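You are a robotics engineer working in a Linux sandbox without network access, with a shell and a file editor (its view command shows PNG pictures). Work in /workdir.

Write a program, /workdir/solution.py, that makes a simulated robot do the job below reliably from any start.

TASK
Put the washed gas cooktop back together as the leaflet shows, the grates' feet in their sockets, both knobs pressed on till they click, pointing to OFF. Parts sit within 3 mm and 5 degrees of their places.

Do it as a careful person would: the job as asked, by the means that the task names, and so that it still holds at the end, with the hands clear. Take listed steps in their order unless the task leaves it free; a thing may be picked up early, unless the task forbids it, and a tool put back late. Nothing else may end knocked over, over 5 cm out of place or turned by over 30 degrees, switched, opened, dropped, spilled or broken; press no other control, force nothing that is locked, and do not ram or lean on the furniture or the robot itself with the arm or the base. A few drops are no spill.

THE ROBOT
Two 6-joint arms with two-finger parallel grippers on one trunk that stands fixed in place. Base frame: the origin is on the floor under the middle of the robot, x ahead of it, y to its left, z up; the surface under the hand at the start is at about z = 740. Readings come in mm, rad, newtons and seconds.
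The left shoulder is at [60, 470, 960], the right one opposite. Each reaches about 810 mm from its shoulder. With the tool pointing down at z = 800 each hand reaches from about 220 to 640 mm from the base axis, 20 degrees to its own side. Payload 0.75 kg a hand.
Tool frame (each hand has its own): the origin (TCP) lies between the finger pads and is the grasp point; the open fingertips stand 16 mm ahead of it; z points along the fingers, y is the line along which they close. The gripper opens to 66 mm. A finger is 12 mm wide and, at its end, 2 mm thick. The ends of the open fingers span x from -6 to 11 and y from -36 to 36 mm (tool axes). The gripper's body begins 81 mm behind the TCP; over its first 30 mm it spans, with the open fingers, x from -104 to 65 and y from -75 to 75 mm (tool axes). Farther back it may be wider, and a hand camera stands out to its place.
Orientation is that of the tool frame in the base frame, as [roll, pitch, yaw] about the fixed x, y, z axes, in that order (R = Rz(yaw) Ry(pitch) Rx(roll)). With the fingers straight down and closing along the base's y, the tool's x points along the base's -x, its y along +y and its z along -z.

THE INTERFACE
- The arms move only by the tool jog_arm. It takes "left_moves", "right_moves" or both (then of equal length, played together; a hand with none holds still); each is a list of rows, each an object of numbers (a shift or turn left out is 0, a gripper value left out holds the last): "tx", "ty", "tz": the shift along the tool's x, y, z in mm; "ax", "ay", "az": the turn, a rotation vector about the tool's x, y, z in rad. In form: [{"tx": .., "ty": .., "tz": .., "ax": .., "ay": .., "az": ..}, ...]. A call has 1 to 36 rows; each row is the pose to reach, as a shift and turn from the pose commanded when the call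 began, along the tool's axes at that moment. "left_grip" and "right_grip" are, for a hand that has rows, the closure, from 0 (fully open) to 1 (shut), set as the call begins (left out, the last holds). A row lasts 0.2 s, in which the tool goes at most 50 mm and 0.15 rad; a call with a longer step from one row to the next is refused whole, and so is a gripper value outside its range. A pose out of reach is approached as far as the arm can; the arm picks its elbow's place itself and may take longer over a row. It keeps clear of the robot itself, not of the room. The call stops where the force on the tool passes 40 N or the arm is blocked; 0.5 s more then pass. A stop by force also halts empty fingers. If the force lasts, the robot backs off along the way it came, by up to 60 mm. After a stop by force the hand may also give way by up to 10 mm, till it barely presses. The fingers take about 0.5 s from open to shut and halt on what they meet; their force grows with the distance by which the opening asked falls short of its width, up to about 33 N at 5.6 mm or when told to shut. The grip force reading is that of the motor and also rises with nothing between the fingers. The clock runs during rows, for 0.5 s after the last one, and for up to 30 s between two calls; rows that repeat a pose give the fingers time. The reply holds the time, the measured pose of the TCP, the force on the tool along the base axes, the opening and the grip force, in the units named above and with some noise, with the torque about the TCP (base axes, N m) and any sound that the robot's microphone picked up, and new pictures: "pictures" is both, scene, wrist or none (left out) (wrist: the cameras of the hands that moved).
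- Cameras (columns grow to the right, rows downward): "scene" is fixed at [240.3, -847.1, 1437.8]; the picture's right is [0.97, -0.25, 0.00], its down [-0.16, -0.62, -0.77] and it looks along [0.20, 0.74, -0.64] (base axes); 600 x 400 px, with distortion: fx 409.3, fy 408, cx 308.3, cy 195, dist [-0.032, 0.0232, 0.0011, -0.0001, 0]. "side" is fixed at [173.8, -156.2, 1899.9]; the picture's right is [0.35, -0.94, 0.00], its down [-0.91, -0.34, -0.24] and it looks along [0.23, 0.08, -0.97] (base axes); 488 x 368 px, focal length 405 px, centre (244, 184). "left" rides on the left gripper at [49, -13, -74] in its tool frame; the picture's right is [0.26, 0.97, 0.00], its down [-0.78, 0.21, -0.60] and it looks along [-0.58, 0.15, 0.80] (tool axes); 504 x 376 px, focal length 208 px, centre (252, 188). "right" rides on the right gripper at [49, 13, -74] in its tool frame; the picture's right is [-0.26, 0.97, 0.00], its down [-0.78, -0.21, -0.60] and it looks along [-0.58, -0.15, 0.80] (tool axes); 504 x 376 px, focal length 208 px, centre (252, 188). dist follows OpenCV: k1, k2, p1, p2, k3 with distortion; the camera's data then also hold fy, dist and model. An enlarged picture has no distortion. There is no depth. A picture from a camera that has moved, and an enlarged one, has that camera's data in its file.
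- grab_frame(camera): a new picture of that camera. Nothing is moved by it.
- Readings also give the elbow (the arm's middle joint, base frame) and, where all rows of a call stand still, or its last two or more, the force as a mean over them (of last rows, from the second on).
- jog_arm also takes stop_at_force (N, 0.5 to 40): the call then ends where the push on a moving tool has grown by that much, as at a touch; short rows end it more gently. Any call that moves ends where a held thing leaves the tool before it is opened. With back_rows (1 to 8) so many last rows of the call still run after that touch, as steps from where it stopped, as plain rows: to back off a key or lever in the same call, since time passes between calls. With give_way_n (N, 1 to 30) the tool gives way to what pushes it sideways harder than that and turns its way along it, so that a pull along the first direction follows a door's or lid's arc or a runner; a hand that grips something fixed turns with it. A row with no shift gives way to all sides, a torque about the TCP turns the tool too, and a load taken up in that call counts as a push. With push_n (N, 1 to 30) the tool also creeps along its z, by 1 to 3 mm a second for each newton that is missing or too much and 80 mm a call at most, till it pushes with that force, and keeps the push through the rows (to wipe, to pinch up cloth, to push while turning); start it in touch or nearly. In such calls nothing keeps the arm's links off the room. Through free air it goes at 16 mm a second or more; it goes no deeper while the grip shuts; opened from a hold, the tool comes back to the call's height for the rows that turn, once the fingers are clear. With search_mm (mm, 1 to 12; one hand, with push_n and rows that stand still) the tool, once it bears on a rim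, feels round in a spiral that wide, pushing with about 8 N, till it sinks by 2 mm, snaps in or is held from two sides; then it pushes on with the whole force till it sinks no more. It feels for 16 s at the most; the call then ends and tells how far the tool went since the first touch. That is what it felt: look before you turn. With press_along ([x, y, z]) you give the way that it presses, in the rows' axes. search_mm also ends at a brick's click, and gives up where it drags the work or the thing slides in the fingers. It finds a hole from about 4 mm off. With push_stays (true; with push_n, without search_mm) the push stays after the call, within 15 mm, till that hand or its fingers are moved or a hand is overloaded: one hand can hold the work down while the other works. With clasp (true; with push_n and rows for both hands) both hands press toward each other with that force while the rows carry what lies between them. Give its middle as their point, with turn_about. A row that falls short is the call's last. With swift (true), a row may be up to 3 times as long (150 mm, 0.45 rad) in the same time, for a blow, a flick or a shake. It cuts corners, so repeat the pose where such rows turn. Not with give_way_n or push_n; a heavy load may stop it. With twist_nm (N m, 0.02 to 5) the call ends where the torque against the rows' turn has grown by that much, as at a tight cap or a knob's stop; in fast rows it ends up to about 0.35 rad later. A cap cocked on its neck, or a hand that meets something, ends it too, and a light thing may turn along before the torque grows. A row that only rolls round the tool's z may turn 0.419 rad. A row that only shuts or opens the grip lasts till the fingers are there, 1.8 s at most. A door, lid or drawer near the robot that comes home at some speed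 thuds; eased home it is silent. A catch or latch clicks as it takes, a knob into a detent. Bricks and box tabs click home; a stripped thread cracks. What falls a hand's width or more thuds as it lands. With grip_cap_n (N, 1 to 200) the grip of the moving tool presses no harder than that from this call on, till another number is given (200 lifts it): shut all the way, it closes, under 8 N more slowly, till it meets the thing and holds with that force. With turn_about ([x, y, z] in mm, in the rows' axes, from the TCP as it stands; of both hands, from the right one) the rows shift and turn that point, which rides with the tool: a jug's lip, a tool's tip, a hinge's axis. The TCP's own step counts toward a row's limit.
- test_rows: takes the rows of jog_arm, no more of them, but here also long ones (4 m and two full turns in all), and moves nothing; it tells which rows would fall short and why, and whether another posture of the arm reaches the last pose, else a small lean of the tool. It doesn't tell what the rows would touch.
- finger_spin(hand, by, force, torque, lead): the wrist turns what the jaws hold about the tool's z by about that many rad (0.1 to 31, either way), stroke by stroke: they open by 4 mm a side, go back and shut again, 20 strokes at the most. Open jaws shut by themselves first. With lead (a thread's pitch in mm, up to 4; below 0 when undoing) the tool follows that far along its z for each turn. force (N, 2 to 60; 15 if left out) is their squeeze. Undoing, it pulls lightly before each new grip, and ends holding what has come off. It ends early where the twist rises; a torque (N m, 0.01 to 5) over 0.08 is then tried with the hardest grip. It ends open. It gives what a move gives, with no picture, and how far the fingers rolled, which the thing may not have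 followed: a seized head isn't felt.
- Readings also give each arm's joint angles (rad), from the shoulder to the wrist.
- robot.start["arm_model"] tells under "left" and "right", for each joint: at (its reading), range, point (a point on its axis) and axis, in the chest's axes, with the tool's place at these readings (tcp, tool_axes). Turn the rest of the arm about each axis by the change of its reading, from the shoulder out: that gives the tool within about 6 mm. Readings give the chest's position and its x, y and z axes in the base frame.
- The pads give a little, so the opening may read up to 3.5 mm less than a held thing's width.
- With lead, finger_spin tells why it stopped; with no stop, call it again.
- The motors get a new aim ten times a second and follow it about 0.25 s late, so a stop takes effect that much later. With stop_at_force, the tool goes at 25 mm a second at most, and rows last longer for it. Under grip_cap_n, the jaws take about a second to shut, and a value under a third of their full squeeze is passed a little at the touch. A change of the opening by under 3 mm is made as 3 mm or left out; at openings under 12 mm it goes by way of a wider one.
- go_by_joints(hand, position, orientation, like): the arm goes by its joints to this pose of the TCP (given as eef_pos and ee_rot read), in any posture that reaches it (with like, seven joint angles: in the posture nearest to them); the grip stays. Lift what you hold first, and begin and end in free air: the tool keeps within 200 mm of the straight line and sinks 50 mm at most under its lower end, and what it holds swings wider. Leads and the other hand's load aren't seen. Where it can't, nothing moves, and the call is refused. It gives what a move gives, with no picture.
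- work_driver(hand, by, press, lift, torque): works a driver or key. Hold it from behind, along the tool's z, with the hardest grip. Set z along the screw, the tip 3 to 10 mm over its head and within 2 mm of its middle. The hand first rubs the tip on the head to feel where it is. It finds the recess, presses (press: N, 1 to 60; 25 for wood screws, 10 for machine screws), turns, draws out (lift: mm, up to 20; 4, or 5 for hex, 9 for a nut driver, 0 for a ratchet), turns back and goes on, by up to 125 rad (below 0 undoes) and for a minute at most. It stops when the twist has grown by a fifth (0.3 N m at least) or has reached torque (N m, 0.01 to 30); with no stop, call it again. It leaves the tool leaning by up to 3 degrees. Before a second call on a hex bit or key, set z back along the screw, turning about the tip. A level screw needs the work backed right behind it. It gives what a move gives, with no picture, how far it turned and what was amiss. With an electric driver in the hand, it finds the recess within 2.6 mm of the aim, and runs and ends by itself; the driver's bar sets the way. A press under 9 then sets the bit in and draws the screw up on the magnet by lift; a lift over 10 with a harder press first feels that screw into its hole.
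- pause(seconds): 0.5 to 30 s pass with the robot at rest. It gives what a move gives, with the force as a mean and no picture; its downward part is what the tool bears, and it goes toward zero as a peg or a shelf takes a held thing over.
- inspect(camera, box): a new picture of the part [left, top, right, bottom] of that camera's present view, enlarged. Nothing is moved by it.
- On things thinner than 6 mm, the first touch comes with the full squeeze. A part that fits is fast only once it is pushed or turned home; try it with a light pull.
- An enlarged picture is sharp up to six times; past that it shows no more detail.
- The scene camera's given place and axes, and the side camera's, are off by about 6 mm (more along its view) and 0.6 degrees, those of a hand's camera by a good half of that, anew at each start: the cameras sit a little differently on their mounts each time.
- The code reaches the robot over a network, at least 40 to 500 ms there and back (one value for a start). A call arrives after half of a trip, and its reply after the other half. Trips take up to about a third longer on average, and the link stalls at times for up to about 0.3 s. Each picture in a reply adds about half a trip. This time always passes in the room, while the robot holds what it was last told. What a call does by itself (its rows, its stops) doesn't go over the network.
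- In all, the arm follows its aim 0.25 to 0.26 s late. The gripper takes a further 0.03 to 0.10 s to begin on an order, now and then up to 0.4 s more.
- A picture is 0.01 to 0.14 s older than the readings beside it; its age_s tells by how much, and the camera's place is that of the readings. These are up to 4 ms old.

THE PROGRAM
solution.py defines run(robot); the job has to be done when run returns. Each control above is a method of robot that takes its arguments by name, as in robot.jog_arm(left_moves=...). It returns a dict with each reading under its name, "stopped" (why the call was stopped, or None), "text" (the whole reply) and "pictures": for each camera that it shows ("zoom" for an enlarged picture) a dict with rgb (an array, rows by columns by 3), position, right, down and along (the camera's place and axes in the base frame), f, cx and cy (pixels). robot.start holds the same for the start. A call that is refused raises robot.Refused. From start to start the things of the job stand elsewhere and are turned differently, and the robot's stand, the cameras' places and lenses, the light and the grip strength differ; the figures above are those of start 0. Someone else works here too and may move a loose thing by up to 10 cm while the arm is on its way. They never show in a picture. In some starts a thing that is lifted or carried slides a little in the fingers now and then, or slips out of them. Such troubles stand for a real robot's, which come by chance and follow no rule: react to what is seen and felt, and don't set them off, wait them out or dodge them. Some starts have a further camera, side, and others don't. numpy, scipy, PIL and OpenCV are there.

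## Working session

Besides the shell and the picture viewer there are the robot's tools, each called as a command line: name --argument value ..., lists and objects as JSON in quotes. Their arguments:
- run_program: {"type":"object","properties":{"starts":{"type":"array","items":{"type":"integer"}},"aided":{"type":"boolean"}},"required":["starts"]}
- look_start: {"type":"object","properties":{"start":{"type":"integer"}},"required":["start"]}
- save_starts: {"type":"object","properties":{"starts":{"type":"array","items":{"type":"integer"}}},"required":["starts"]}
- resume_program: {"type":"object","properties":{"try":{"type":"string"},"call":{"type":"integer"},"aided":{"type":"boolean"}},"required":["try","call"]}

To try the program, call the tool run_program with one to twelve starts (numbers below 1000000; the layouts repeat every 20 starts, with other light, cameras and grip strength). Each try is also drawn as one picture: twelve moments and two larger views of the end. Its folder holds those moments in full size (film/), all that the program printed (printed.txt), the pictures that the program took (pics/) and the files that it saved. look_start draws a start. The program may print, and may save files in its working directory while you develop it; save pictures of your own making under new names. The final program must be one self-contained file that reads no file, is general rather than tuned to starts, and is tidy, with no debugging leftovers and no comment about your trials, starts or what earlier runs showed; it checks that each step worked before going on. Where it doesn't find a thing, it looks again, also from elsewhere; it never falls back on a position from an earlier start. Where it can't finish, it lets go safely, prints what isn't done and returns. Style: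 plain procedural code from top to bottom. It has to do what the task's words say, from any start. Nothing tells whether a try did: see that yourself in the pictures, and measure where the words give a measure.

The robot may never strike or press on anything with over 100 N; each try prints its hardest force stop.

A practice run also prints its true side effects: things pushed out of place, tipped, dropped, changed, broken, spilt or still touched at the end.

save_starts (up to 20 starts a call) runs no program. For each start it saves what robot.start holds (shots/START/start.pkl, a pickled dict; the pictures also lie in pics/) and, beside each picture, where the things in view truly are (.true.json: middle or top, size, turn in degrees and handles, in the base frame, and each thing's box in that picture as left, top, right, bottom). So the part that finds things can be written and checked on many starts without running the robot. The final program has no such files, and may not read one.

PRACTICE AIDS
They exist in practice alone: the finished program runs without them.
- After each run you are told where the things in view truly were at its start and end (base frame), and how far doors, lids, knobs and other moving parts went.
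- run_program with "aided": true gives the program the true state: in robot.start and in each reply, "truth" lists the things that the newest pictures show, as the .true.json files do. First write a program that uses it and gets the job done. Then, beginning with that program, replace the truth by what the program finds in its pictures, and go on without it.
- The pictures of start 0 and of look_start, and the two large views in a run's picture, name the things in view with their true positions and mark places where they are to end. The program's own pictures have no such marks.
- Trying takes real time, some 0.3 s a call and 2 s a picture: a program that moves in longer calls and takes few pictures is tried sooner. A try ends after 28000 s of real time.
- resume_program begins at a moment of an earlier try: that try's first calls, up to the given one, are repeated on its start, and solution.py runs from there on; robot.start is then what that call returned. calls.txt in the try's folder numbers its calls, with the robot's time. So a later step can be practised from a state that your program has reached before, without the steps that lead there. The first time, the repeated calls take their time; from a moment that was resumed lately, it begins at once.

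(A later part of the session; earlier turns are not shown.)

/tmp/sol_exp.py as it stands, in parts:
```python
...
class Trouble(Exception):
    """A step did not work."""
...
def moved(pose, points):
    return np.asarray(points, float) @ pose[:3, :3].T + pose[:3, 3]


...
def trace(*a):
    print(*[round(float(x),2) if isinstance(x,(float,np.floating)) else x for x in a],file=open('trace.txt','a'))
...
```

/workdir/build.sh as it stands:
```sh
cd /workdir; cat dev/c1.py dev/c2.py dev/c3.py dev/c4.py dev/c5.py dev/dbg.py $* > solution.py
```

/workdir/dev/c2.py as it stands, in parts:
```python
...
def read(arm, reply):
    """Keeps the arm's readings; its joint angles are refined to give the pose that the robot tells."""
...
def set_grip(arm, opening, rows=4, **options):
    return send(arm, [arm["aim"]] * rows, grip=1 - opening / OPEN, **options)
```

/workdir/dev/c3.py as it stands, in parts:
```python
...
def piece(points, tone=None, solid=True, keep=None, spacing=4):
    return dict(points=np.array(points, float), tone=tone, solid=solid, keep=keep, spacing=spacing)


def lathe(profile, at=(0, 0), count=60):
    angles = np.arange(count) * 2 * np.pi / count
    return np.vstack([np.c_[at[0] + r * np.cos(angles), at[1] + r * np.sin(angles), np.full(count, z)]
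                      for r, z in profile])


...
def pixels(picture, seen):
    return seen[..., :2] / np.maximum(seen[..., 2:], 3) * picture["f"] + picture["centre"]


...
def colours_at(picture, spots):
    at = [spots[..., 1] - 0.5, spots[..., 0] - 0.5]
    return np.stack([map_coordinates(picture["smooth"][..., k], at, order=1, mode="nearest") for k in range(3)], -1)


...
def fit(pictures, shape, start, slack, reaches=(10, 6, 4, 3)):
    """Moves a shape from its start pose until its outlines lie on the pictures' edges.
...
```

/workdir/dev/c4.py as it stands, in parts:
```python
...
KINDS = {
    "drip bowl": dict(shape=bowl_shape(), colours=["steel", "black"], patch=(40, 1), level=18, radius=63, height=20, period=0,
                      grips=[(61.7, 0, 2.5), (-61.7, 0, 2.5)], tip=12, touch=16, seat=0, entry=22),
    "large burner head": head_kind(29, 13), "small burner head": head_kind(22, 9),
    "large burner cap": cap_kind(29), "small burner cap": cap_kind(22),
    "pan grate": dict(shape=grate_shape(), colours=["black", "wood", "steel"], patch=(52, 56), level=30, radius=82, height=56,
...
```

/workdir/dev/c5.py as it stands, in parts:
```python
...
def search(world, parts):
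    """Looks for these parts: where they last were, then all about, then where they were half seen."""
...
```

```bash
cd /workdir && cat dev/c4.py; cat dev/dbg.py
```

```text
# ---------------------------------------------------------------- parts
# A part's frame has its origin under its middle; a knob's arrow points along x.
# A grip is the place along y, the tool's heading and the width between the pads.
# Heights: level, of the outline seen from above; tip, of the fingertips; touch, of
# the pads' middle; seat, of the origin over the deck; entry, of the way into the seat.


def grate_shape():
    shape = []
    for quarter in range(4):
        around = turn(z=quarter * np.pi / 2)
        shape += [piece(moved(around, points), "black") for points in (
            block((-FOOT, FOOT - 3.8, 27), (FOOT, FOOT + 3.8, 35.8), 0.8), block((-3.2, 24.3, 46.7), (3.2, 80.6, 56), 0.8),
            block((-3, 71.4, 34), (3, 80.8, 48)), lathe([(2.4, 0), (3.9, 2), (3.9, 36)], (FOOT, FOOT), 16))]
    return shape


def bowl_shape():
    return [piece(lathe([(63, 20)], count=120), "steel", False), piece(lathe([(60.5, 20)], count=120), "steel", False),
            piece(lathe([(20, 2.5)]), "hole", False, spacing=2), piece(lathe([(46, 0), (63, 10), (63, 20)]), None, False)]


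def knob_shape():
    return [piece(lathe([(18, 0), (18, 6), (16, 8)]), "red", spacing=3),
            piece(block((-17, -7.1, 12), (17, 7.1, 25.2), 1.5), "red", spacing=3),
            piece([(2.1, 4.4, 25.2), (2.1, -4.4, 25.2), (16.8, 0, 25.2)], "white", False, spacing=3)]


def head_kind(radius, stem):
    return dict(shape=[piece(lathe([(radius, 12), (radius, 26)]), "brass"), piece(lathe([(stem, 0), (stem, 12)]), "brass")],
                colours=["brass"], patch=(radius - 4, 26), level=20, radius=radius, height=26, period=0,
                grips=[(0, 0, 2 * radius)], tip=9, touch=19, seat=10, entry=12)


def cap_kind(radius):
    return dict(shape=[piece(lathe([(radius, 6), (radius, 11), (radius / 2, 13.2)]), "black"),
                       piece(lathe([(radius - 9, 0), (radius - 7.5, 1.5), (radius - 7.5, 6)]), "black")],
                details=[piece(lathe([(radius, 11)]), "steel", False)],
                colours=["black"], patch=(radius - 8, 12), level=9, radius=radius, height=14, period=0,
                grips=[(0, 0, 2 * radius)], tip=4.5, touch=8.5, seat=30, entry=6)


KINDS = {
    "drip bowl": dict(shape=bowl_shape(), colours=["steel", "black"], patch=(40, 1), level=18, radius=63, height=20, period=0,
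                      grips=[(61.7, 0, 2.5), (-61.7, 0, 2.5)], tip=12, touch=16, seat=0, entry=22),
    "large burner head": head_kind(29, 13), "small burner head": head_kind(22, 9),
    "large burner cap": cap_kind(29), "small burner cap": cap_kind(22),
    "pan grate": dict(shape=grate_shape(), colours=["black", "wood", "steel"], patch=(52, 56), level=30, radius=82, height=56,
                      period=np.pi / 2, grips=[(52.5, 0, 57), (-52.5, 0, 57)], tip=48.5, touch=52, seat=0, entry=7),
    "burner knob": dict(shape=knob_shape(), colours=["red"], patch=(11, 16), level=14, radius=18, height=25,
                        period=2 * np.pi, grips=[(0, 0, 14), (0, np.pi, 14), (0, np.pi / 2, 34), (0, -np.pi / 2, 34)],
                        tip=12.5, touch=20, seat=2.5, entry=20),
}


# ---------------------------------------------------------------- planning

RELAY_COST = 8
LEANS = np.radians(np.arange(2, 56, 4))
GRATE_REACH = 525


def grip_pose(kind, grip, lean):
    """The tool's pose in the part's frame: its lowest corner at the kind's tip height, its pads centred."""
    side, heading, _ = grip
    tool = tool_at((0, 0, 0), 0, lean)
    near, far, near_root, far_root = moved(tool, [(8.9, 0, 14.9), (-0.9, 0, 14.7), (20.8, 0, -45), (-26.1, 0, -55)])
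    level = near[2] + kind["touch"] - kind["tip"]
    edges = np.array([near, near_root]), np.array([near, far, far_root])
    middle = np.mean([np.interp(level, edge[:, 2], edge[:, 0]) for edge in edges])
    return shift(y=side) @ turn(z=heading) @ shift(-middle, 0, kind["tip"] - near[2]) @ tool


def hand_points(opening):
    points = [(x, y, -81) for x in np.linspace(-104, 65, 10) for y in np.linspace(-75, 75, 9)]
    for z in np.linspace(15, -60, 7):
        back = (15 - z) / 60
        for x in (9 + 12 * back, -1 - 22 * back):
            points += [(x, side * (opening / 2 + y), z) for side in (-1, 1) for y in (0, 2 + 26 * back)]
    return np.array(points)


def obstacles(world, part, pose):
    """The pose, half sides or radius, and height of all that stands round a part at this pose."""
    things = [(world["cooktop"], (200, 125), 0)]
    for other in world["parts"]:
        kind = KINDS[other["name"]]
        if other is not part and other["pose"] is not None:
            things.append((other["pose"], (81, 81) if other["name"] == "pan grate" else kind["radius"], kind["height"]))
        if other["name"] == "burner knob":
            things.append((world["cooktop"] @ other["place"], 9, 21))
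    return things[:1] + [thing for thing in things[1:] if norm(thing[0][:2, 3] - pose[:2, 3]) > 15]


def clearance(things, points):
    """How near the points come to these things, from above or from the side."""
    least = np.inf
    for pose, size, height in things:
        local = moved(inv(pose), points)
        aside = (abs(local[:, :2]) - size).max(1) if np.ndim(size) else norm(local[:, :2], axis=1) - size
        least = min(least, np.maximum(aside, local[:, 2] - height).min())
    return least


def footprint(part):
    radius = KINDS[part["name"]]["radius"]
    points = lathe([(radius, 16)], count=32)
    if part["name"] == "pan grate":
        points[:, :2] *= radius / abs(points[:, :2]).max(1, keepdims=True)
    return points


def can_lift(arm, part, pose, tool):
    """Whether the part's weight acts near enough to the shoulder for it to be lifted off the table."""
    points = moved(pose, [moved(tool, (0, 0, -arm["links"][WRIST])), tool[:3, 3], (0, 0, 0)]) - arm["shoulder"]
    return norm(points[:, :2], axis=1) @ (0.62, 0.2, 0.18) < part["reach"] or pose[2, 3] > TABLE + 20


def cheapest(options):
    return min(options, key=lambda option: option[0])


def nearest_arm(world, point):
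    return min(world["arms"], key=lambda arm: norm(arm["shoulder"] - point))


def best_turn(world, arm, part, pose, tool, opening, way, lifting=False):
    """Of the poses that the part's symmetry makes equal to this one, the easiest to work at, with its cost.

    way is the shift by which the hand comes there or leaves.
    """
    points, things, best = hand_points(opening), obstacles(world, part, pose), (np.inf, None)
    for angle in np.arange(0, 2 * np.pi - 0.01, KINDS[part["name"]]["period"] or np.pi / 12):
        turned = pose @ turn(z=angle)
        cost = strain(arm, turned @ tool)
        if cost < best[0] and (not lifting or can_lift(arm, part, turned, tool)):
            hand = moved(turned @ tool, points)
            cost = (max(cost, strain(arm, way @ turned @ tool)) + (max(0, 12 - clearance(things, hand)) / 3.5) ** 3
                    + max(0, TABLE + 3 - hand[:, 2].min()) ** 3)
            best = cheapest([best, (cost, turned)])
    return best


def plan_move(world, part, source, target, arms, how, limit=150):
    """The easiest way to take a part from source to target in one grip; it has no arm if there is none.

    how is "seat", "set down" or "pull"; a part that is pulled stays on the table.
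    """
    kind, best, pulled = KINDS[part["name"]], dict(cost=limit, arm=None), how == "pull"
    way = target @ inv(source) if pulled else shift(z=25)
    for lean, arm, grip in product(LEANS, arms, kind["grips"]):
        tool, opening = grip_pose(kind, grip, lean), min(OPEN, grip[2] + 17)
        cost = ((lean - 0.15) / 0.3) ** 2 + (max(0, lean - 0.7) / 0.08) ** 2 + 4 * abs(np.sin(grip[1]))
        if cost < best["cost"]:
            taking, start = best_turn(world, arm, part, source, tool, opening, way, not pulled)
            cost += taking
        if cost < best["cost"]:
            putting, end = ((0, way @ start) if pulled else
                            best_turn(world, arm, part, target, tool, opening, shift(z=kind["entry"] + 15)))
            if cost + putting < best["cost"]:
                best = dict(cost=cost + putting, arm=arm, grip=grip, lean=lean, tool=tool, opening=opening,
                            start=start, end=end, how=how)
    return best


def free_spots(world, part, arms, count):
    """Poses, handy for these arms, in which the part can stand: on the deck's front strip or on the table."""
    kind, cooktop, found = KINDS[part["name"]], world["cooktop"], []
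    spots = [cooktop @ shift(u, -95) for u in (-160, -35, 0, 35, 160) if kind["radius"] < 30]
    spots += [cooktop @ shift(u, v, TABLE - DECK) for u in range(-700, 701, 20) for v in range(-300, 121, 20)]
    spots.sort(key=lambda spot: max(max(450, norm(arm["shoulder"] - spot[:3, 3])) for arm in arms)
               + 0.2 * norm(spot[:3, 3] - part["pose"][:3, 3]))
    things = obstacles(world, part, shift())
    for spot in spots:
        for angle in np.arange(6) * kind["period"] / 6 if kind["period"] else [0]:
            points = moved(spot @ turn(z=angle), footprint(part))
            if clearance(things, points) < 15 or any(0 < norm(pose[:2, 3] - spot[:2, 3]) < 30 for pose in found):
                continue
            if all(cv2.pointPolygonTest(world["table"], tuple(point[:2]), False) > 0 for point in points):
                found.append(spot @ turn(z=angle))
        if len(found) >= count:
            break
    return found


def plan_pull(world, part, target):
    """The best way to pull a part that is too far out to be lifted over the table, towards the nearer shoulder."""
    source, plans = part["pose"], []
    arm, things = nearest_arm(world, source[:3, 3]), obstacles(world, part, source)
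    inward = (arm["shoulder"] - source[:3, 3]) * [1, 1, 0]
    for swing, length in product((0, 0.4, -0.4, 0.8, -0.8), (30, 55, 80)):
        way = moved(turn(z=swing), inward * length / norm(inward))
        swept = np.vstack([moved(shift(*share * way) @ source, footprint(part)) for share in (0.4, 0.7, 1)])
        plan = plan_move(world, part, source, shift(*way) @ source, [arm], "pull")
        onward = plan_move(world, part, shift(*way) @ source, target, [arm], "seat", 50 - length * np.cos(swing) / 8)
        plan["cost"] += onward["cost"] + RELAY_COST + length / 50 + 2 * max(0, 8 - clearance(things, swept))
        plans.append(plan)
    return min(plans, key=lambda plan: plan["cost"])


def plan_route(world, part):
    """The next move of a part: to its seat, or to a spot where it gets another grip or the other hand."""
    arms, source, target = world["arms"], part["pose"], world["cooktop"] @ part["place"]
    best = plan_move(world, part, source, target, arms, "seat")
    if best["cost"] > RELAY_COST and part["name"] == "pan grate" and source[2, 3] < TABLE + 20:
        best = min(best, plan_pull(world, part, target), key=lambda plan: plan["cost"])
    if best["cost"] > RELAY_COST:
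        nearest = [nearest_arm(world, pose[:3, 3]) for pose in (source, target)]
        for spot in free_spots(world, part, arms if nearest[0] is not nearest[1] or not best["arm"] else nearest, 14):
            second = plan_move(world, part, spot, target, arms, "seat", best["cost"] - RELAY_COST)
            first = plan_move(world, part, source, spot, arms, "set down", best["cost"] - RELAY_COST - second["cost"])
            if first["arm"] and second["arm"]:
                best = dict(first, cost=first["cost"] + second["cost"] + RELAY_COST)
    if not best["arm"]:
        part["last"], part["pose"] = source[:3, 3], None
        raise Trouble("no hand can take the %s to its place" % part["name"])
    return best


import pickle
np.set_printoptions(precision=1,suppress=True,linewidth=200)
PICS=[]
def trace(*a):
    print(*[round(float(x),2) if isinstance(x,(float,np.floating)) else x for x in a],file=open('trace.txt','a'))
def truth(src,name):
    return sorted([t for t in src['truth'] if t['name']==name],key=lambda t:-t['centre'][1])
def keep(tag,p,**k):
    PICS.append(dict({x:p[x] for x in('rgb','f','centre','pose','hidden','q','white') if x in p},tag=tag,t=LOG[-1]['t'] if LOG else 0,**k))
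LOG=[]
def logged(arm,aim,reply):
    h=[l for l in reply['text'].split('\n') if l.startswith('heard')]
    LOG.append(dict(hand=arm['name'],t=reply['time'],aim=aim,q=arm['q'],force=arm['force'],torque=reply[arm['name']+'_torque'],opening=arm['opening'],stopped=reply['stopped'],heard=h,held=arm['held'] and arm['held']['name']))
    if h or reply['stopped']: trace('   !',round(reply['time']),h,reply['stopped'])
def dump(robot):
    pickle.dump(LOG,open('log.pkl','wb'))
    pickle.dump(PICS,open('pics.pkl','wb'))
    T=robot.grab_frame(camera='scene').get('truth')
    if T:
        c=[t for t in T if t['name']=='gas cooktop'][0]; top=shift(*c['centre'][:2],DECK)@turn(z=np.radians(c['yaw']))@shift(y=-12); o=[]
        for t in T:
            if t['name'] in KINDS:
                p=moved(inv(top),t['centre']); n=t['name'].split()[-1]
                e=p-[np.sign(p[0])*100,-97 if n=='knob' else 30,dict(bowl=10,head=23,cap=37,grate=28,knob=15)[n]]
                a=np.degrees(wrap(np.radians(t['yaw']-c['yaw']),KINDS[t['name']]['period'] or 1e-9))
                o.append('%s%s(%.1f,%.1f,%.0f,%.0f)'%(n,'LR'[int(p[0]>0)],*e,a))
        trace('END',*o)
def zoom(arm,p,at,k):
    u,v=pixels(p,moved(inv(p['pose']),at));w,h=504/k,376/k
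    u=np.clip(u-w/2,0,504-w);v=np.clip(v-h/2,0,376-h)
    z=arm['robot'].inspect(camera=arm['name'],box=[int(u),int(v),int(u+w),int(v+h)])['pictures']['zoom']
    return dict(rgb=z['rgb'],f=z['f'],centre=np.array([z['cx'],z['cy']]),pose=p['pose'],hidden=np.zeros(z['rgb'].shape[:2],np.uint8))
```

```bash
cd /workdir && cat dev/c5.py
```

```text
# ---------------------------------------------------------------- finding

FIXED = (0.001,) * 6
STANDING = (25, 25, 3, 0.01, 0.01, 0.3)
LYING = (25, 25, 25, 0.3, 0.3, 0.3)


def colour_of(picture, kind, pose):
    colours = colours_of(picture, moved(pose, lathe([kind["patch"]], count=8)))
    if not len(colours):
        return None
    red, green, blue = np.median(colours, axis=0)
    if red > 1.9 * blue + 12 and green < 0.56 * red:
        return "red"
    return "brass" if red > 2.6 * blue + 5 else "black" if red < 62 else "steel" if red < 1.3 * blue + 5 else "wood"


def at_height(picture, point, height):
    """The point at this height that the picture shows in the same spot as the given one."""
    eye = picture["pose"][:3, 3]
    return eye + (point - eye) * (height - eye[2]) / (point[2] - eye[2])


def sightings(world, picture, part):
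    """Where the picture may show parts of this kind, standing on the table or on the deck: poses and scores."""
    kind, found = KINDS[part["name"]], []
    shape, grate, knob = kind["shape"], part["name"] == "pan grate", part["name"] == "burner knob"
    whole = dict(picture, hidden=np.zeros((2000, 2000), np.uint8), centre=np.array([1000, 1000]))
    for base in (TABLE, DECK):
        for rough in candidates(picture, shape[:1] if knob else shape, base, kind["level"],
                                np.radians(np.arange(0, 90, 4)) if grate else [0], 3):
            if (abs(moved(inv(world["cooktop"]), rough[:3, 3])[:2]) < (200, 125)).all() != (base == DECK):
                continue
            starts = [rough @ turn(z=angle) for angle in np.radians(np.arange(0, 360, 20))] if knob else [rough]
            starts = sorted((slid(picture, shape, start, 6) for start in starts),
                            key=lambda start: -fit([picture], shape, start, STANDING, (4,))[1])
            pose, score = best_of(fit([picture], shape, start, STANDING) for start in starts[:4])
            if score > 0.45:
                pose, score = best_of([(pose, score), refit(picture, shape, pose, STANDING, 6)])
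            shown = len(outline(picture, shape, pose)[0]) / max(1, len(outline(whole, shape, pose)[0]))
            if score > 0.6: trace("    seen", part["name"], base, score, shown, pose[:3, 3], np.degrees(heading_of(pose)), colour_of(picture, kind, pose))  #D
            if shown < (0.4 if kind["radius"] > 50 else 0.7) or abs(pose[2, 3] - base) > 16:
                score /= 2
            if colour_of(picture, kind, pose) in kind["colours"]:
                found.append((frame(pose[:3, :3], at_height(picture, pose[:3, 3], base)), score))
    return found


def is_free(point, parts, distance):
    return all(norm(part["pose"][:2, 3] - point[:2]) > distance for part in parts if part["pose"] is not None)


def look_from(world, arm, view):
    """Takes a picture from a pose. Notes where it shows missing parts, and where it merely may."""
    work_with(world, arm)
    travel(arm, view)
    picture = photo(arm)
    keep("survey", picture, hand=arm["name"], cooktop=world["cooktop"], parts=[dict(p) for p in world["parts"]])  #D
    rest = hiding(picture, [(KINDS[part["name"]]["shape"], part["pose"]) for part in world["parts"] if part["done"]], 2)
    for name in KINDS:
        twins = [part for part in world["parts"] if part["name"] == name]
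        for pose, score in sightings(world, rest, twins[0]) if missing(twins) else []:
            if missing(twins) and is_free(pose[:3, 3], twins, 35):
                side = "left" if moved(inv(world["cooktop"]), pose[:3, 3])[0] < 0 else "right"
                part = min(missing(twins), key=lambda twin: twin["side"] != side)
                if score > 0.8:
                    part["pose"] = pose
                else:
                    world["hints"].append((score, name, pose[:3, 3]))
    return picture


def missing(parts):
    return [part for part in parts if part["pose"] is None]


def lying_pose(world, part, pictures, point):
    """The pose of a part that these pictures show near a point, also tipped or askew, and its score."""
    kind, fits = KINDS[part["name"]], []
    shape, half = kind["shape"], kind["height"] / 2
    twins = [twin["pose"] for twin in world["parts"] if twin["name"] == part["name"] and twin is not part]
    pictures = [hiding(picture, [(shape, twin) for twin in twins if twin is not None]) for picture in pictures]
    tilts = [turn(*lean * np.array([np.cos(bearing), np.sin(bearing)]))
             for lean, count in ((0, 1), (0.35, 6), (0.7, 12)) for bearing in np.arange(count) * 2 * np.pi / count]
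    for base, tilt in product((TABLE, DECK, DECK + 30), tilts):
        for angle in np.arange(0, kind["period"] - 0.01, np.pi / 6) if kind["period"] else [0]:
            middle = at_height(pictures[0], np.r_[point[:2], min(point[2], DECK) + half], base + half)
            start = slid(pictures[0], shape, shift(*middle) @ tilt @ turn(z=angle) @ shift(z=-half))
            fits.append(fit(pictures, shape, start, LYING, (12, 8, 5, 3)))
    pose = best_of(fit(pictures, shape, pose, LYING, (5, 4, 3, 3)) for pose, _ in sorted(fits, key=lambda f: -f[1])[:6])[0]
    scores = [fit([picture], shape, pose, (2, 2, 2, 0.03, 0.03, 0.03), (4, 3))[1] for picture in pictures]
    trace("    lying", part["name"], np.round(scores, 2) * 100, pose[:3, 3], np.degrees(lean_of(pose)), [colour_of(p, kind, pose) for p in pictures])  #D
    keep("lying", pictures[0], name=part["name"], found=pose, point=point)  #D
    in_colour = np.mean([colour_of(picture, kind, pose) in kind["colours"] for picture in pictures]) > 0.5
    return pose, np.mean(scores) * in_colour


def view_of(arm, point, swing):
    """A pose from which the camera sees the surroundings of a point well."""
    way = point[:2] - arm["shoulder"][:2]
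    heading, lean = np.arctan2(way[1], way[0]) + swing, np.clip((norm(way) - 560) / 500, 0.05, 0.4)
    at = point[:2] - (60 + 250 * lean) * np.array([np.cos(heading), np.sin(heading)])
    return raised(arm, tool_at((*at, TABLE), heading, lean), 230, 520)


def look_closely(world, part, point, least):
    """Looks for a missing part round a point from three sides, which also tell whether it lies tipped."""
    arm = nearest_arm(world, point)
    pictures = [look_from(world, arm, view_of(arm, point, swing)) for swing in (0, 0.9, -0.9)]
    world["hints"] = [hint for hint in world["hints"] if hint[1] != part["name"] or norm(hint[2][:2] - point[:2]) > 20]
    pose, score = lying_pose(world, part, pictures, point if missing([part]) else part["pose"][:3, 3])
    if score > (least if missing([part]) else 0.6) and lean_of(pose) > 0.12:
        part["pose"] = pose
    elif score > least and missing([part]):
        part["pose"] = shift(*pose[:3, 3]) @ turn(z=heading_of(pose))
    elif least > score > 0.6:
        world["hints"].append((score, part["name"], pose[:3, 3]))


def search(world, parts):
    """Looks for these parts: where they last were, then all about, then where they were half seen."""
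    world["hints"] = []
    for part in missing(parts):
        if "last" in part:
            look_closely(world, part, part["last"], 0.72)
    for views, arm in product((SURVEY_VIEWS, OTHER_VIEWS), world["arms"]):
        for view in views:
            if missing(parts):
                look_from(world, arm, view_pose(arm, view))
    for part in missing(parts) * 4:
        others = [other for other in world["parts"] if not other["done"]]
        hints = [hint for hint in world["hints"] if hint[1] == part["name"] and is_free(hint[2], others, 25)]
        if hints and missing([part]):
            look_closely(world, part, max(hints, key=lambda hint: hint[0])[2], 0.6)


def work_with(world, arm):
    """Gets the other arm out of the way."""
    if world["busy"] is not arm and world["busy"]:
        park(world["busy"])
    world["busy"] = arm


def survey(world):
    """Finds the parts, and the stretch of the table that they stand on."""
    search(world, world["parts"])
    corners = [moved(world["cooktop"], block((-200, -125, 0), (200, 125, 0)))]
    corners += [moved(part["pose"], lathe([(KINDS[part["name"]]["radius"], 0)]))
                for part in world["parts"] if part["pose"] is not None]
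    world["table"] = cv2.convexHull(np.float32(np.vstack(corners)[:, :2]))


# ---------------------------------------------------------------- handling


def same_turn(kind, pose, like):
    """The pose turned, within the part's symmetry, to be as like the other as it can."""
    off = heading_of(inv(pose) @ like)
    return pose @ turn(z=off - wrap(off, kind["period"]) if kind["period"] else off)


def look_for(world, picture, part, expected, slack, reach):
    """Fits a part that stands near its expected pose. Returns its pose and the score."""
    kind = KINDS[part["name"]]
    if part["name"] == "drip bowl":
        posts = [piece(lathe([(20, 0), (20, 22)], spot)) for spot in BURNERS.values()]
        picture = hiding(picture, [(posts, world["cooktop"])])
    seen, score = refit(picture, kind["shape"] + kind.get("details", []), expected, slack, reach)
    keep("look", picture, name=part["name"], found=seen)  #D
    return same_turn(kind, seen, expected), score


def in_pads(move):
    """A move about the spot where the pads touch, as a move in the tool's frame."""
    return shift(4, 0, 8) @ move @ shift(-4, 0, -8)


def fit_held(arm, pictures, margin):
    """How the part lies in the hand by these pictures: as before, unless another pose is better by the margin."""
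    kind, old = KINDS[arm["held"]["name"]], arm["in_hand"]
    shape, pictures = kind["shape"], [dict(picture, pose=arm["mount"]) for picture in pictures]
    slack = (3, 1, 3, 0.04, 0.15, 0.04)
    before = max(fit(pictures, form, old, FIXED, (3,))[1]
                 for form in (shape, [dict(part, tone=part["tone"] and "any") for part in shape]))
    pose, score = best_of(fit(pictures, shape, old, slack, reaches) for reaches in ((8, 5, 3, 3), (4, 3, 3)))
    if max(before, score) < 0.7:
        starts = [slid(pictures[-1], shape, in_pads(turn(y=swing)) @ old) for swing in (0, -0.2, 0.2, -0.45, 0.45)]
        starts += [in_pads(shift(x, 0, z) @ turn(0.011 * z * np.sign(old[1, 3]), swing)) @ arm["gripped"]
                   for x, z, swing in product((-5, 0, 5), (0, 4, 7), (-0.1, 0, 0.1))]
        pose, score = best_of([(pose, score + 0.1), *(fit(pictures, shape, start, slack) for start in starts)])
        score = fit(pictures, shape, pose, FIXED, (3,))[1]
    new = same_turn(kind, pose, old) if score > max(0.5, before + margin) else old
    g = gap(new, old)  #D
    trace("    held", before, score, *((g[:3], np.degrees(g[3:])) if abs(g).max() > 1e-6 else ()), arm["opening"])  #D
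    keep("held", dict(pictures[-1], pose=tool_pose(arm) @ arm["mount"]), name=arm["held"]["name"], found=tool_pose(arm) @ new, tool=tool_pose(arm), old=tool_pose(arm) @ old)  #D
    return new


def measure_held(arm):
    """Finds whether the part has slid in the fingers; a long slide has to show against two backgrounds."""
    pictures = [photo(arm)]
    pose = fit_held(arm, pictures, 0.2)
    if norm(gap(pose, arm["in_hand"]) / [3, 3, 3, 0.1, 0.1, 0.1]) > 1:
        rise(arm, 22)
        pictures.append(photo(arm))
        pose = fit_held(arm, pictures, 0.2)
    arm["in_hand"] = pose
    return pictures[-1]


def take(world, part, plan):
    """Grips the part, looking at it again and again on the way down."""
    arm, kind, pose, tool = plan["arm"], KINDS[part["name"]], plan["start"], plan["tool"]
    work_with(world, arm)
    set_grip(arm, plan["opening"])
    travel(arm, raised(arm, pose @ tool, 80))
    for stage, least, farthest in (("far", 0.45, 20), ("near", 0.55, 12), ("level", 0.33, 7)):
        seen, score = look_for(world, photo(arm), part, pose, STANDING, 25)
        trace("    look", score, gap(seen, pose)[:3], np.degrees(gap(seen, pose)[3:]))  #D
        if score < least or norm(gap(seen, pose)[:2]) > farthest:
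            part["last"], part["pose"] = pose[:3, 3], None
            raise Trouble("the %s is not where it was" % part["name"])
        pose = part["pose"] = seen if score > 0.55 else pose
        if stage == "far":
            glide(arm, shift(z=kind["height"] - kind["tip"] + 18) @ pose @ tool)
        elif stage == "near":
            settle(arm, shift(z=kind["height"] - kind["tip"] + 6) @ pose @ tool, within=1.5, height=5)
            descend(arm, shift(z=2) @ pose @ tool)
    error = settle(arm, pose @ tool, within=1, height=1.2, tries=5)
    if norm(error[:3]) > 5:
        raise Trouble("the fingers do not get round the %s" % part["name"])
    set_grip(arm, 0, 6)
    trace("  grip", error[:3], arm["opening"])  #D
    width = plan["grip"][2]
    if not max(0.8, width - 4) < arm["opening"] < width + 4:
        raise Trouble("the fingers have not got the %s properly" % part["name"])
    gripped = inv(tool_pose(arm)) @ pose
    gripped[1, 3] -= (gripped @ tool)[1, 3]
    arm.update(held=part, gripped=gripped, in_hand=gripped, empty=max(0.6, 0.6 * width - 1))
    arm["in_hand"] = fit_held(arm, [photo(arm)], 0.03)


def pull(arm, way):
    """Pulls the held part over the table by this shift."""
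    part = arm["held"]
    goal = way @ tool_pose(arm)
    glide(arm, goal, pace=8)
    descend(arm, goal)
    trace("  pull", way[:2, 3], gap(tool_pose(arm), goal)[:3])  #D
    part["pose"] = shift(*gap(tool_pose(arm) @ arm["in_hand"], part["pose"])[:2]) @ part["pose"]
    let_go(arm)


def lift(arm):
    part, low = arm["held"], tool_pose(arm)
    arm["sag"] = LADEN_SAG if part["name"] == "pan grate" else SAG
    if part["name"] == "pan grate" and part["pose"][2, 3] > TABLE + 20:
        rise(arm, 35)
    else:
        glide(arm, shift(z=25) @ low, raised(arm, low, 60), pace=8)
    trace("  lift", tool_pose(arm)[2, 3] - low[2, 3], 1000 * (arm["q"] - arm["aim"]))  #D
    if tool_pose(arm)[2, 3] < low[2, 3] + 20:
        part["reach"] -= 35
        descend(arm, low)
        let_go(arm)
        raise Trouble("the %s arm does not lift the %s" % (arm["name"], part["name"]))
    arm["in_hand"] = fit_held(arm, [photo(arm)], 0.03)


def rise(arm, height):
    """Lifts the held part a little; a grate by the elbow alone, as the shoulder may not manage it."""
    goal = shift(z=height) @ tool_pose(arm)
    if arm["held"]["name"] == "pan grate":
        settle(arm, goal, within=6, height=4, tries=5)
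    else:
        glide(arm, shift(z=8) @ goal, pace=10)


def measure_cooktop(world, arm, picture):
    """Refines where the cooktop is for this arm, from its pictures since it came here and most from the last."""
    things = [(KINDS[part["name"]]["shape"], arm["cooktop"] @ inv(world["cooktop"]) @ part["pose"])
              for part in world["parts"] if part["pose"] is not None and part is not arm["held"]]
    if arm["held"]:
        things.append((KINDS[arm["held"]["name"]]["shape"], tool_pose(arm) @ arm["in_hand"]))
    picture = hiding(picture, things, 5)
    arm["views"] = arm["views"][-3:] + [picture]
    pose, score = fit(arm["views"], COOKTOP, world["cooktop"], (2.5, 2.5, 2.5, 0.008, 0.008, 0.008), (12, 8, 5, 3, 3))
    near, close_score = fit([picture], COOKTOP, pose, (0.6, 0.6, 0.6, 0.002, 0.002, 0.002), (4, 3))
    at = inv(pose) @ tool_pose(arm)  #D
    trace("    top", score, close_score, len(outline(picture, COOKTOP, pose)[0]), gap(near @ at, arm["cooktop"] @ at)[:3], gap(near @ at, pose @ at)[:3])  #D
    keep("top", picture, found=near)  #D
    if score > 0.45:
        arm["cooktop"] = near if close_score > 0.5 else pose
    return score


def goal_for(arm, place, height):
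    """The tool's pose that holds the part this high over a place in the cooktop's frame."""
    return shift(z=height) @ arm["cooktop"] @ place @ inv(arm["in_hand"])


def look_at_work(world, arm, place):
    """Measures the held part and the cooktop. Returns how the part stands to its place."""
    measure_cooktop(world, arm, measure_held(arm))
    if strain(arm, goal_for(arm, place, 0), 0.1) == np.inf:
        raise Trouble("the %s has turned too far in the fingers" % arm["held"]["name"])
    off = to_step(inv(arm["cooktop"] @ place) @ tool_pose(arm) @ arm["in_hand"])
    trace("  at", off[:3], np.degrees(off[3:]), arm["force"])  #D
    return off


def lower(world, arm, place, entry):
    """Lowers the held part onto a place; the last entry mm of the way go into a seat. Returns what is left."""
    hover = entry + 1.7 + 0.035 * KINDS[arm["held"]["name"]]["radius"]
    look_at_work(world, arm, place)
    descend(arm, goal_for(arm, place, hover + 3.5), arm["in_hand"][:3, 3])
    look_at_work(world, arm, place)
    settle(arm, goal_for(arm, place, hover), arm["in_hand"][:3, 3], height=2)
    if descend(arm, goal_for(arm, place, max(0, entry - 6)), arm["in_hand"][:3, 3], 4):
        descend(arm, goal_for(arm, place, -0.5), arm["in_hand"][:3, 3], 5)
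    return look_at_work(world, arm, place)


def press_on(arm):
    """Presses the held knob straight down, ever harder, until it clicks."""
    tool, jac = forward(arm, arm["q"] + arm["offset"])
    jac = jac[:3] + np.cross(jac[3:].T, tool[:3, :3] @ arm["in_hand"][:3, 3]).T
    for force in (*range(9, 40, 3), 39, 39, 44):
        aim = arm["aim"] - 0.7 * ([0, 0, force] - arm["force"]) @ jac / STIFFNESS
        reply = send(arm, steps_between(arm, arm["aim"], aim, 4) + [aim] * 3)
        trace("  press", force, arm["force"], gap(tool_pose(arm), tool)[:3], np.degrees(gap(tool_pose(arm), tool)[3:]))  #D
        clicked = "snap" in reply["text"] or "click" in reply["text"]
        if clicked or reply["stopped"]:
            break
    return clicked


def let_go(arm):
    """Opens the fingers a little and lifts them clear."""
    arm.update(held=None, sag=SAG)
    relax(arm)
    set_grip(arm, min(OPEN, arm["opening"] + 17))
    if tool_pose(arm)[2, 3] < DECK + 110:
        glide(arm, shift(z=30) @ tool_pose(arm), raised(arm, tool_pose(arm), 75), pace=10)


def put(world, part, plan):
    """Carries the held part to the plan's end and sets it down there, trying a little aside if it does not go in."""
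    arm, kind, seat = plan["arm"], KINDS[part["name"]], plan["how"] == "seat"
    place, entry = inv(world["cooktop"]) @ plan["end"], kind["entry"] if seat else 0
    arm["cooktop"], arm["views"] = world["cooktop"], []
    if norm(gap(goal_for(arm, place, 0), tool_pose(arm))[[0, 1, 3, 4, 5]] / [20, 20, 0.2, 0.2, 0.2]) > 1:
        travel(arm, raised(arm, goal_for(arm, place, 0), 90), DECK + 112 + kind["touch"])
        look_at_work(world, arm, place)
        glide(arm, raised(arm, goal_for(arm, place, 0), entry + 30))
    for index, aside in enumerate(((0, 0), (-1, 0), (-2.5, 0), (1.5, 0), (0, 1.5), (0, -1.5))):
        off = lower(world, arm, place @ shift(*aside), entry)
        if not seat or off[2] < max(4, entry / 3) + 0.45 * index and norm(off[:2]) < 6 and norm(off[3:5]) < 0.15:
            break
        if part["name"] == "pan grate" and index == 3:
            break  # It stands safely on the sockets' rims, to be looked at and gripped anew.
        relax(arm)
        rise(arm, entry + 14)
    else:
        raise Trouble("the %s does not go into its seat" % part["name"])
    part["fast"] = seat and (part["name"] != "burner knob" or press_on(arm))
    part["pose"] = plan["end"]
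    let_go(arm)


def is_seated(world, arm, part):
    """Looks whether the part sits in its place, from more sides if there is doubt."""
    for swing in (None, 0, 0.7):
        if swing is not None:
            arm = nearest_arm(world, part["pose"][:3, 3])
            work_with(world, arm)
            travel(arm, view_of(arm, part["pose"][:3, 3], swing))
            arm["cooktop"], arm["views"] = world["cooktop"], []
        picture = photo(arm)
        measure_cooktop(world, arm, picture)
        place = arm["cooktop"] @ inv(world["cooktop"]) @ part["pose"]
        seen, score = look_for(world, picture, part, place, (3, 3, 2, 0.02, 0.02, 0.05), 6)
        off = to_step(inv(place) @ seen)
        trace("  placed", score, off[:3], np.degrees(off[3:]))  #D
        if score > 0.55 and norm(off[:2]) < 3 and -6 < off[2] < 3 and norm(off[3:]) < 0.07:
            return True
    part["last"], part["pose"] = place[:3, 3], seen if score > 0.7 else None
    return False


def is_holding(arm):
    return arm["held"] and arm["opening"] >= arm["empty"]


def recover(world, plan):
    """After a mishap: sets down what is held, a grate over its seat right there, and frees the hand."""
    arm = world["busy"]
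    part = arm["held"]
    with suppress(Trouble, world["robot"].Refused):
        if is_holding(arm) and (part["name"] != "pan grate"
                                or norm(gap(tool_pose(arm) @ arm["in_hand"], plan["end"])[:2]) > 40):
            ends = [best_turn(world, arm, part, spot, inv(arm["in_hand"]), plan["opening"], shift(z=25))
                    for spot in free_spots(world, part, [arm], 10)]
            return put(world, part, dict(plan, end=cheapest(ends + [(200, plan["start"])])[1], how="set down"))
    with suppress(Trouble, world["robot"].Refused):
        if is_holding(arm):
            descend(arm, shift(z=-250) @ tool_pose(arm))
    if part:
        part["last"], part["pose"] = (tool_pose(arm) @ arm["in_hand"])[:3, 3], None
    let_go(arm)


def install(world, part):
    """Gets one part into its place, beginning anew after each mishap."""
    plan, searches = None, 0
    for _ in range(14):
        try:
            search(world, [part])
            if missing([part]):
                searches += 1
                if searches > 1:
                    break
                raise Trouble("the %s is not to be seen" % part["name"])
            plan = plan_route(world, part)
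            trace(part["name"], part["side"], plan["arm"]["name"], plan["cost"], np.degrees(plan["lean"]), plan["grip"], plan["how"], "t", LOG[-1]["t"])  #D
            take(world, part, plan)
            if plan["how"] == "pull":
                pull(plan["arm"], plan["end"] @ inv(plan["start"]))
                continue
            lift(plan["arm"])
            put(world, part, plan)
            if plan["how"] == "seat" and is_seated(world, plan["arm"], part) and part["fast"]:
                part["done"] = True
                return
        except (Trouble, world["robot"].Refused) as trouble:
            print("Trying again: %s." % trouble)
            trace("TROUBLE", trouble, LOG[-1]["t"])  #D
            recover(world, plan)
            world["busy"]["anchored"] = False
    raise Trouble("the %s could not be put in its place" % part["name"])


def new_part(name, side):
    spots = VALVES if name == "burner knob" else BURNERS
    return dict(name=name, side=side, pose=None, done=False, reach=GRATE_REACH if name == "pan grate" else 800,
                place=shift(*spots[side], KINDS[name]["seat"]) @ turn(z=np.pi / 2))


def run(robot):
    world = dict(robot=robot, arms=[new_arm(robot, name) for name in ("left", "right")], busy=None)
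    world["parts"] = [new_part(name.format(size), side)
                      for name in ("drip bowl", "{} burner head", "{} burner cap", "pan grate", "burner knob")
                      for size, side in (("large", "left"), ("small", "right"))]
    try:
        for arm in world["arms"]:
            park(arm)
        calibrate(world)
        keep("truth", {}, truth=robot.start.get("truth"), cooktop=world["cooktop"])  #D
        survey(world)
        for part in world["parts"]:
            install(world, part)
    except (Trouble, robot.Refused) as trouble:
        print("Giving up: %s." % trouble)
    with suppress(Trouble, robot.Refused):
        work_with(world, None)
    undone = ["%s (%s)" % (part["name"], part["side"]) for part in world["parts"] if not part["done"]]
    print("Not done: %s." % ", ".join(undone) if undone else "The cooktop is put together.")
    dump(robot)  #D
```

```bash
cd /workdir && cat dev/a35.py; cat dev/vw.py | head -60; cat dev/end.py; ls runs | tail -50
```

```text
from vw import *
import sys,glob
def ring(p,pose,R):
    out=[]
    for r,z in ((R-12,16.5),(R-4.5,11)):
        out.append(colours_at(p,pixels(p,moved(inv(p['pose'])@pose,lathe([(r,z)],count=24)))).mean(1))
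    return np.median(out[0]/out[1])
def edge(p,pose,R):
    sh=[piece(lathe([(R-8.2,16)]),'any',False,spacing=2)]
    q=dict(p,smooth=40*np.log(p['smooth']+5)*2)
    return fit([q],sh,pose,(1,1,1.5,.01,.01,.01),(4,3,3))[1]
X=[]
for r in sorted(sum([glob.glob('runs/%s*'%a) for a in sys.argv[1:]],[])):
    for p in load(r[5:]):
        if p['tag'] in('look','lying') and 'cap' in p['name']:
            R=KINDS[p['name']]['radius']; up='027_start66' in r and p['t']>715 and R==22
            if colour_of(p,KINDS[p['name']],p['found'])!='black': continue
            x=(ring(p,p['found'],R),edge(p,p['found'],R))
            if up: print('UP',p['t'],np.round(x,2)*100)
            else: X.append(x)
X=np.array(X); print(len(X),np.percentile(X*100,[0,1,10,50,90,99,100],axis=0).T)
import sys;sys.path.insert(0,'/workdir')
import solution as S,pickle,numpy as np,cv2
from solution import *
def draw(p,things,k=1,text=None):
    im=p['rgb'].copy();im[p['hidden']>0]=im[p['hidden']>0]*[1,1,.6]+[0,0,70]
    im=cv2.resize(im,None,fx=k,fy=k,interpolation=cv2.INTER_CUBIC)
    for sh,T in things:
        for x in outline(p,sh,T)[2]: cv2.circle(im,(int((x[0]*k-.5)*16),int((x[1]*k-.5)*16)),12,(0,255,0),-1,cv2.LINE_AA,4)
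    if text: cv2.putText(im,text,(4,16),0,.5,(255,0,255),1)
    return im
def tile(ims,n,name='view/a.png'):
    H=max(i.shape[0] for i in ims); W=max(i.shape[1] for i in ims)
    g=np.zeros(((len(ims)+n-1)//n*H,n*W,3),np.uint8)
    for k,i in enumerate(ims): g[k//n*H:k//n*H+i.shape[0],k%n*W:k%n*W+i.shape[1]]=i
    cv2.imwrite(name,g[:,:,::-1])
def load(run):
    P=pickle.load(open(f'/workdir/runs/{run}/pics.pkl','rb'))
    for p in P:
        if 'rgb' in p: p['smooth']=cv2.GaussianBlur(np.float32(p['rgb']/p.get('white',1)),(0,0),.8)
    return P
def fake(s=0):
    class R: start=pickle.load(open(f'/workdir/shots/{s%20}/start.pkl','rb'))
    return [new_arm(R,h) for h in('left','right')]
import sys,glob,re
for r in sorted(glob.glob('runs/'+sys.argv[1]+'*')):
    L=[l for l in open(r+'/trace.txt') if l.startswith('END')]
    if not L: print(r,'no END'); continue
    E=[(n,[float(x) for x in v.split(',')]) for n,v in re.findall(r'(\w+)\(([^)]*)\)',L[0])]
    bad=[(n,v) for n,v in E if (v[0]**2+v[1]**2)**.5>2.5 or abs(v[2])>1 or abs(v[3])>2.5]
    print(r[5:],len(E),bad or 'ok',end='; ')
021_start46
021_start6
023_start25
024_start16
024_start17
024_start25
024_start6
025_start17
026_start17
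027_start40
027_start42
027_start49
027_start50
027_start52
027_start55
027_start56
027_start57
027_start59
027_start61
027_start65
027_start66
028_start66
029_start66
030_start66
031_start66
032_start43
032_start44
032_start45
032_start47
032_start48
032_start51
032_start53
032_start54
032_start58
032_start60
032_start62
032_start63
033_start64
033_start67
033_start68
033_start69
033_start70
033_start71
033_start72
033_start73
033_start74
033_start75
033_start76
033_start77
034_start66
```

```bash
cd /workdir && sh build.sh && cd dev && cd .. && PYTHONPATH=dev python3 dev/a35.py 027 032 2>&1 | tail -30
```

```text
Traceback (most recent call last):
  File "/workdir/dev/a35.py", line 1, in <module>
    from vw import *
  File "/workdir/dev/vw.py", line 2, in <module>
    import solution as S,pickle,numpy as np,cv2
  File "/workdir/solution.py", line 10, in <module>
    import cv2
ModuleNotFoundError: No module named 'cv2'
```

```bash
cd /workdir && python3 dev/a35.py 027 032 2>&1 | tail -30
```

```text
UP 721.5 [128.  62.]
UP 730.1 [131.  79.]
UP 732.5 [126.  88.]
UP 742.7 [145.  90.]
UP 823.7 [129.  67.]
195 [[ 88.2  90.1  92.9  96.9 113.8 131.8 200.9]
 [  0.    0.    0.   20.   31.   47.2  54.6]]
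```

```bash
cd /workdir && grep -l "cap has slipped" runs/*/printed.txt; grep -h "slipped" runs/02[0-7]*/printed.txt runs/03[23]*/printed.txt | sort | uniq -c; cat dev/e12.py; cat dev/st.py
```

```text
runs/019_start10/printed.txt
runs/024_start16/printed.txt
runs/033_start74/printed.txt
      6 Trying again: the drip bowl has slipped out of the fingers.
      1 Trying again: the large burner cap has slipped out of the fingers.
      1 Trying again: the large burner head has slipped out of the fingers.
      6 Trying again: the pan grate has slipped out of the fingers.
      1 Trying again: the small burner cap has slipped out of the fingers.
      4 Trying again: the small burner head has slipped out of the fingers.


def run(robot):
    def show(r):
        t=[t for t in r.get('truth',[]) if t['name'] in('small burner cap','small burner head')]
        print(round(r['time'],1),r['left_eef_pos'],r['left_opening'],r['left_grasp_force'],r['left_wrist_force'],[(x['centre'],x['yaw']) for x in t],[l for l in r['text'].split('\n') if 'heard' in l],r['stopped'])
    show(robot.start)
    z=dict(tx=0)
    for k in range(4): show(robot.jog_arm(left_moves=[z],left_grip=1,grip_cap_n=8,pictures='wrist'))
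import sys,glob,re,numpy as np
# per move: kind lean how | looks | n lowers | last at | placed
only=sys.argv[2] if len(sys.argv)>2 else None
nums=lambda s:[float(x) for x in re.findall(r'-?\d+\.?\d*(?:e-?\d+)?',s)]
for r in sorted(glob.glob('runs/'+sys.argv[1]+'*')):
    M=[];m=None
    for l in open(r+'/trace.txt'):
        if re.match(r'(drip|large|small|pan|burner) ',l):
            w=l.split(' (')[0].split(); m=dict(name=' '.join(w[:-4]),side=w[-4][0],arm=w[-3][0],cost=float(w[-2]),lean=float(w[-1]),how=l.split(') ')[1].split(' t ')[0],t=nums(l)[-1],look=[],at=[],placed=[],held=[],top=[],press=[],tr=[],grip=None,lift=None);M.append(m)
        elif m:
            k=l.split()[0]
            if k in('look','at','placed','held','top','press'): m[k].append(nums(l))
            elif k in('grip','lift'): m[k]=nums(l)
            elif k in('TROUBLE','!') and 'snap' not in l: m['tr'].append(l.strip()[:70])
    for m in M:
        n=(len(m['at'])-1)//3; flags=[]
        if n>1: flags.append('tries %d'%n)
        if len(m['placed'])>1: flags.append('placed %s'%[p[0] for p in m['placed']])
        if m['look'] and min(x[0] for x in m['look'])<.7: flags.append('look %s'%[x[0] for x in m['look']])
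        if m['held'] and min(max(x[:2]) for x in m['held'])<.55: flags.append('held %.2f'%min(max(x[:2]) for x in m['held']))
        if m['top'] and min(x[0] for x in m['top'])<.7: flags.append('top %.2f'%min(x[0] for x in m['top']))
        if m['grip'] and np.linalg.norm(m['grip'][:3])>2: flags.append('grip %s'%m['grip'])
        if m['lift'] and m['lift'][0]<32: flags.append('lift %s'%m['lift'][0])
        if m['press'] and m['press'][-1][0]>33: flags.append('press %s'%m['press'][-1][0])
        if m['placed'] and (np.linalg.norm(m['placed'][-1][1:3])>2.3 or np.linalg.norm(m['placed'][-1][4:])>2.5): flags.append('off %s'%m['placed'][-1])
        flags+=m['tr']
        if (only and only in m['name']) or (not only and flags):
            print(r.split('start')[1],m['name'],m['side'],m['arm'],'c%.0f'%m['cost'],'l%.0f'%m['lean'],m['how'],'t%.0f'%m['t'],*([m['at'][-2:]] if only else []),*flags)
```

```bash
cd /workdir && cp -r dev bak/dev_034 && python3 - <<'E'
import re
p='dev/c4.py'; s=open(p).read()
s=s.replace("""grips=[(0, 0, 2 * radius)], tip=4.5, touch=8.5, seat=30, entry=6)""","""grips=[(0, 0, 2 * radius)], tip=4.5, touch=8.5, seat=30, entry=6, squeeze=10)""")
s=s.replace("""# the pads' middle; seat, of the origin over the deck; entry, of the way into the seat.
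""","""# the pads' middle; seat, of the origin over the deck; entry, of the way into the seat.
# A cap has only a low rim to be held by, so the squeeze on it is limited, in newtons.
""")
open(p,'w').write(s)
p='dev/c5.py'; s=open(p).read()
s=s.replace("""    set_grip(arm, 0, 6)
""","""    set_grip(arm, 0, 8, grip_cap_n=kind.get("squeeze", 200))
""")
s=s.replace('''def is_seated(world, arm, part):
    """Looks whether the part sits in its place, from more sides if there is doubt."""
    for swing in (None, 0, 0.7):
''','''def shows_underside(picture, part, pose):
    """Whether the part is a cap that shows the raised ring of its underside."""
    if "cap" not in part["name"]:
        return False
    radius, view = KINDS[part["name"]]["radius"], inv(picture["pose"]) @ pose
    inner, outer = (colours_at(picture, pixels(picture, moved(view, lathe([ring], count=24)))).mean(1)
                    for ring in ((radius - 12, 16.5), (radius - 4.5, 11)))
    ring = [piece(lathe([(radius - 8.2, 16)]), "any", False, spacing=2)]
    brightened = dict(picture, smooth=80 * np.log(picture["smooth"] + 5))
    score = fit([brightened], ring, pose, (1, 1, 1.5, 0.01, 0.01, 0.01), (4, 3, 3))[1]
    trace("    underside", np.median(inner / (outer + 0.1)), score)  #D
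    return np.median(inner / (outer + 0.1)) > 1.2 and score > 0.55


def is_seated(world, arm, part):
    """Looks whether the part sits in its place, from more sides if there is doubt."""
    undersides = 0
    for swing in (None, 0, 0.7):
''')
s=s.replace('''        if score > 0.55 and norm(off[:2]) < 3 and -6 < off[2] < 3 and norm(off[3:]) < 0.07:
            return True
    part["last"], part["pose"] = place[:3, 3], seen if score > 0.7 else None
''','''        if shows_underside(picture, part, seen):
            undersides += 1
        elif score > 0.55 and norm(off[:2]) < 3 and -6 < off[2] < 3 and norm(off[3:]) < 0.07:
            return True
    part.update(last=place[:3, 3], pose=seen if score > 0.7 else None, upturned=undersides > 1)
''')
s=s.replace('''    for _ in range(14):
        try:
            search(world, [part])''','''    for _ in range(14):
        if part.get("upturned"):
            raise Trouble("the %s lies upside down" % part["name"])
        try:
            search(world, [part])''')
open(p,'w').write(s)
E
sh build.sh; python3 -c "import solution"
```

```text
(no output)
```

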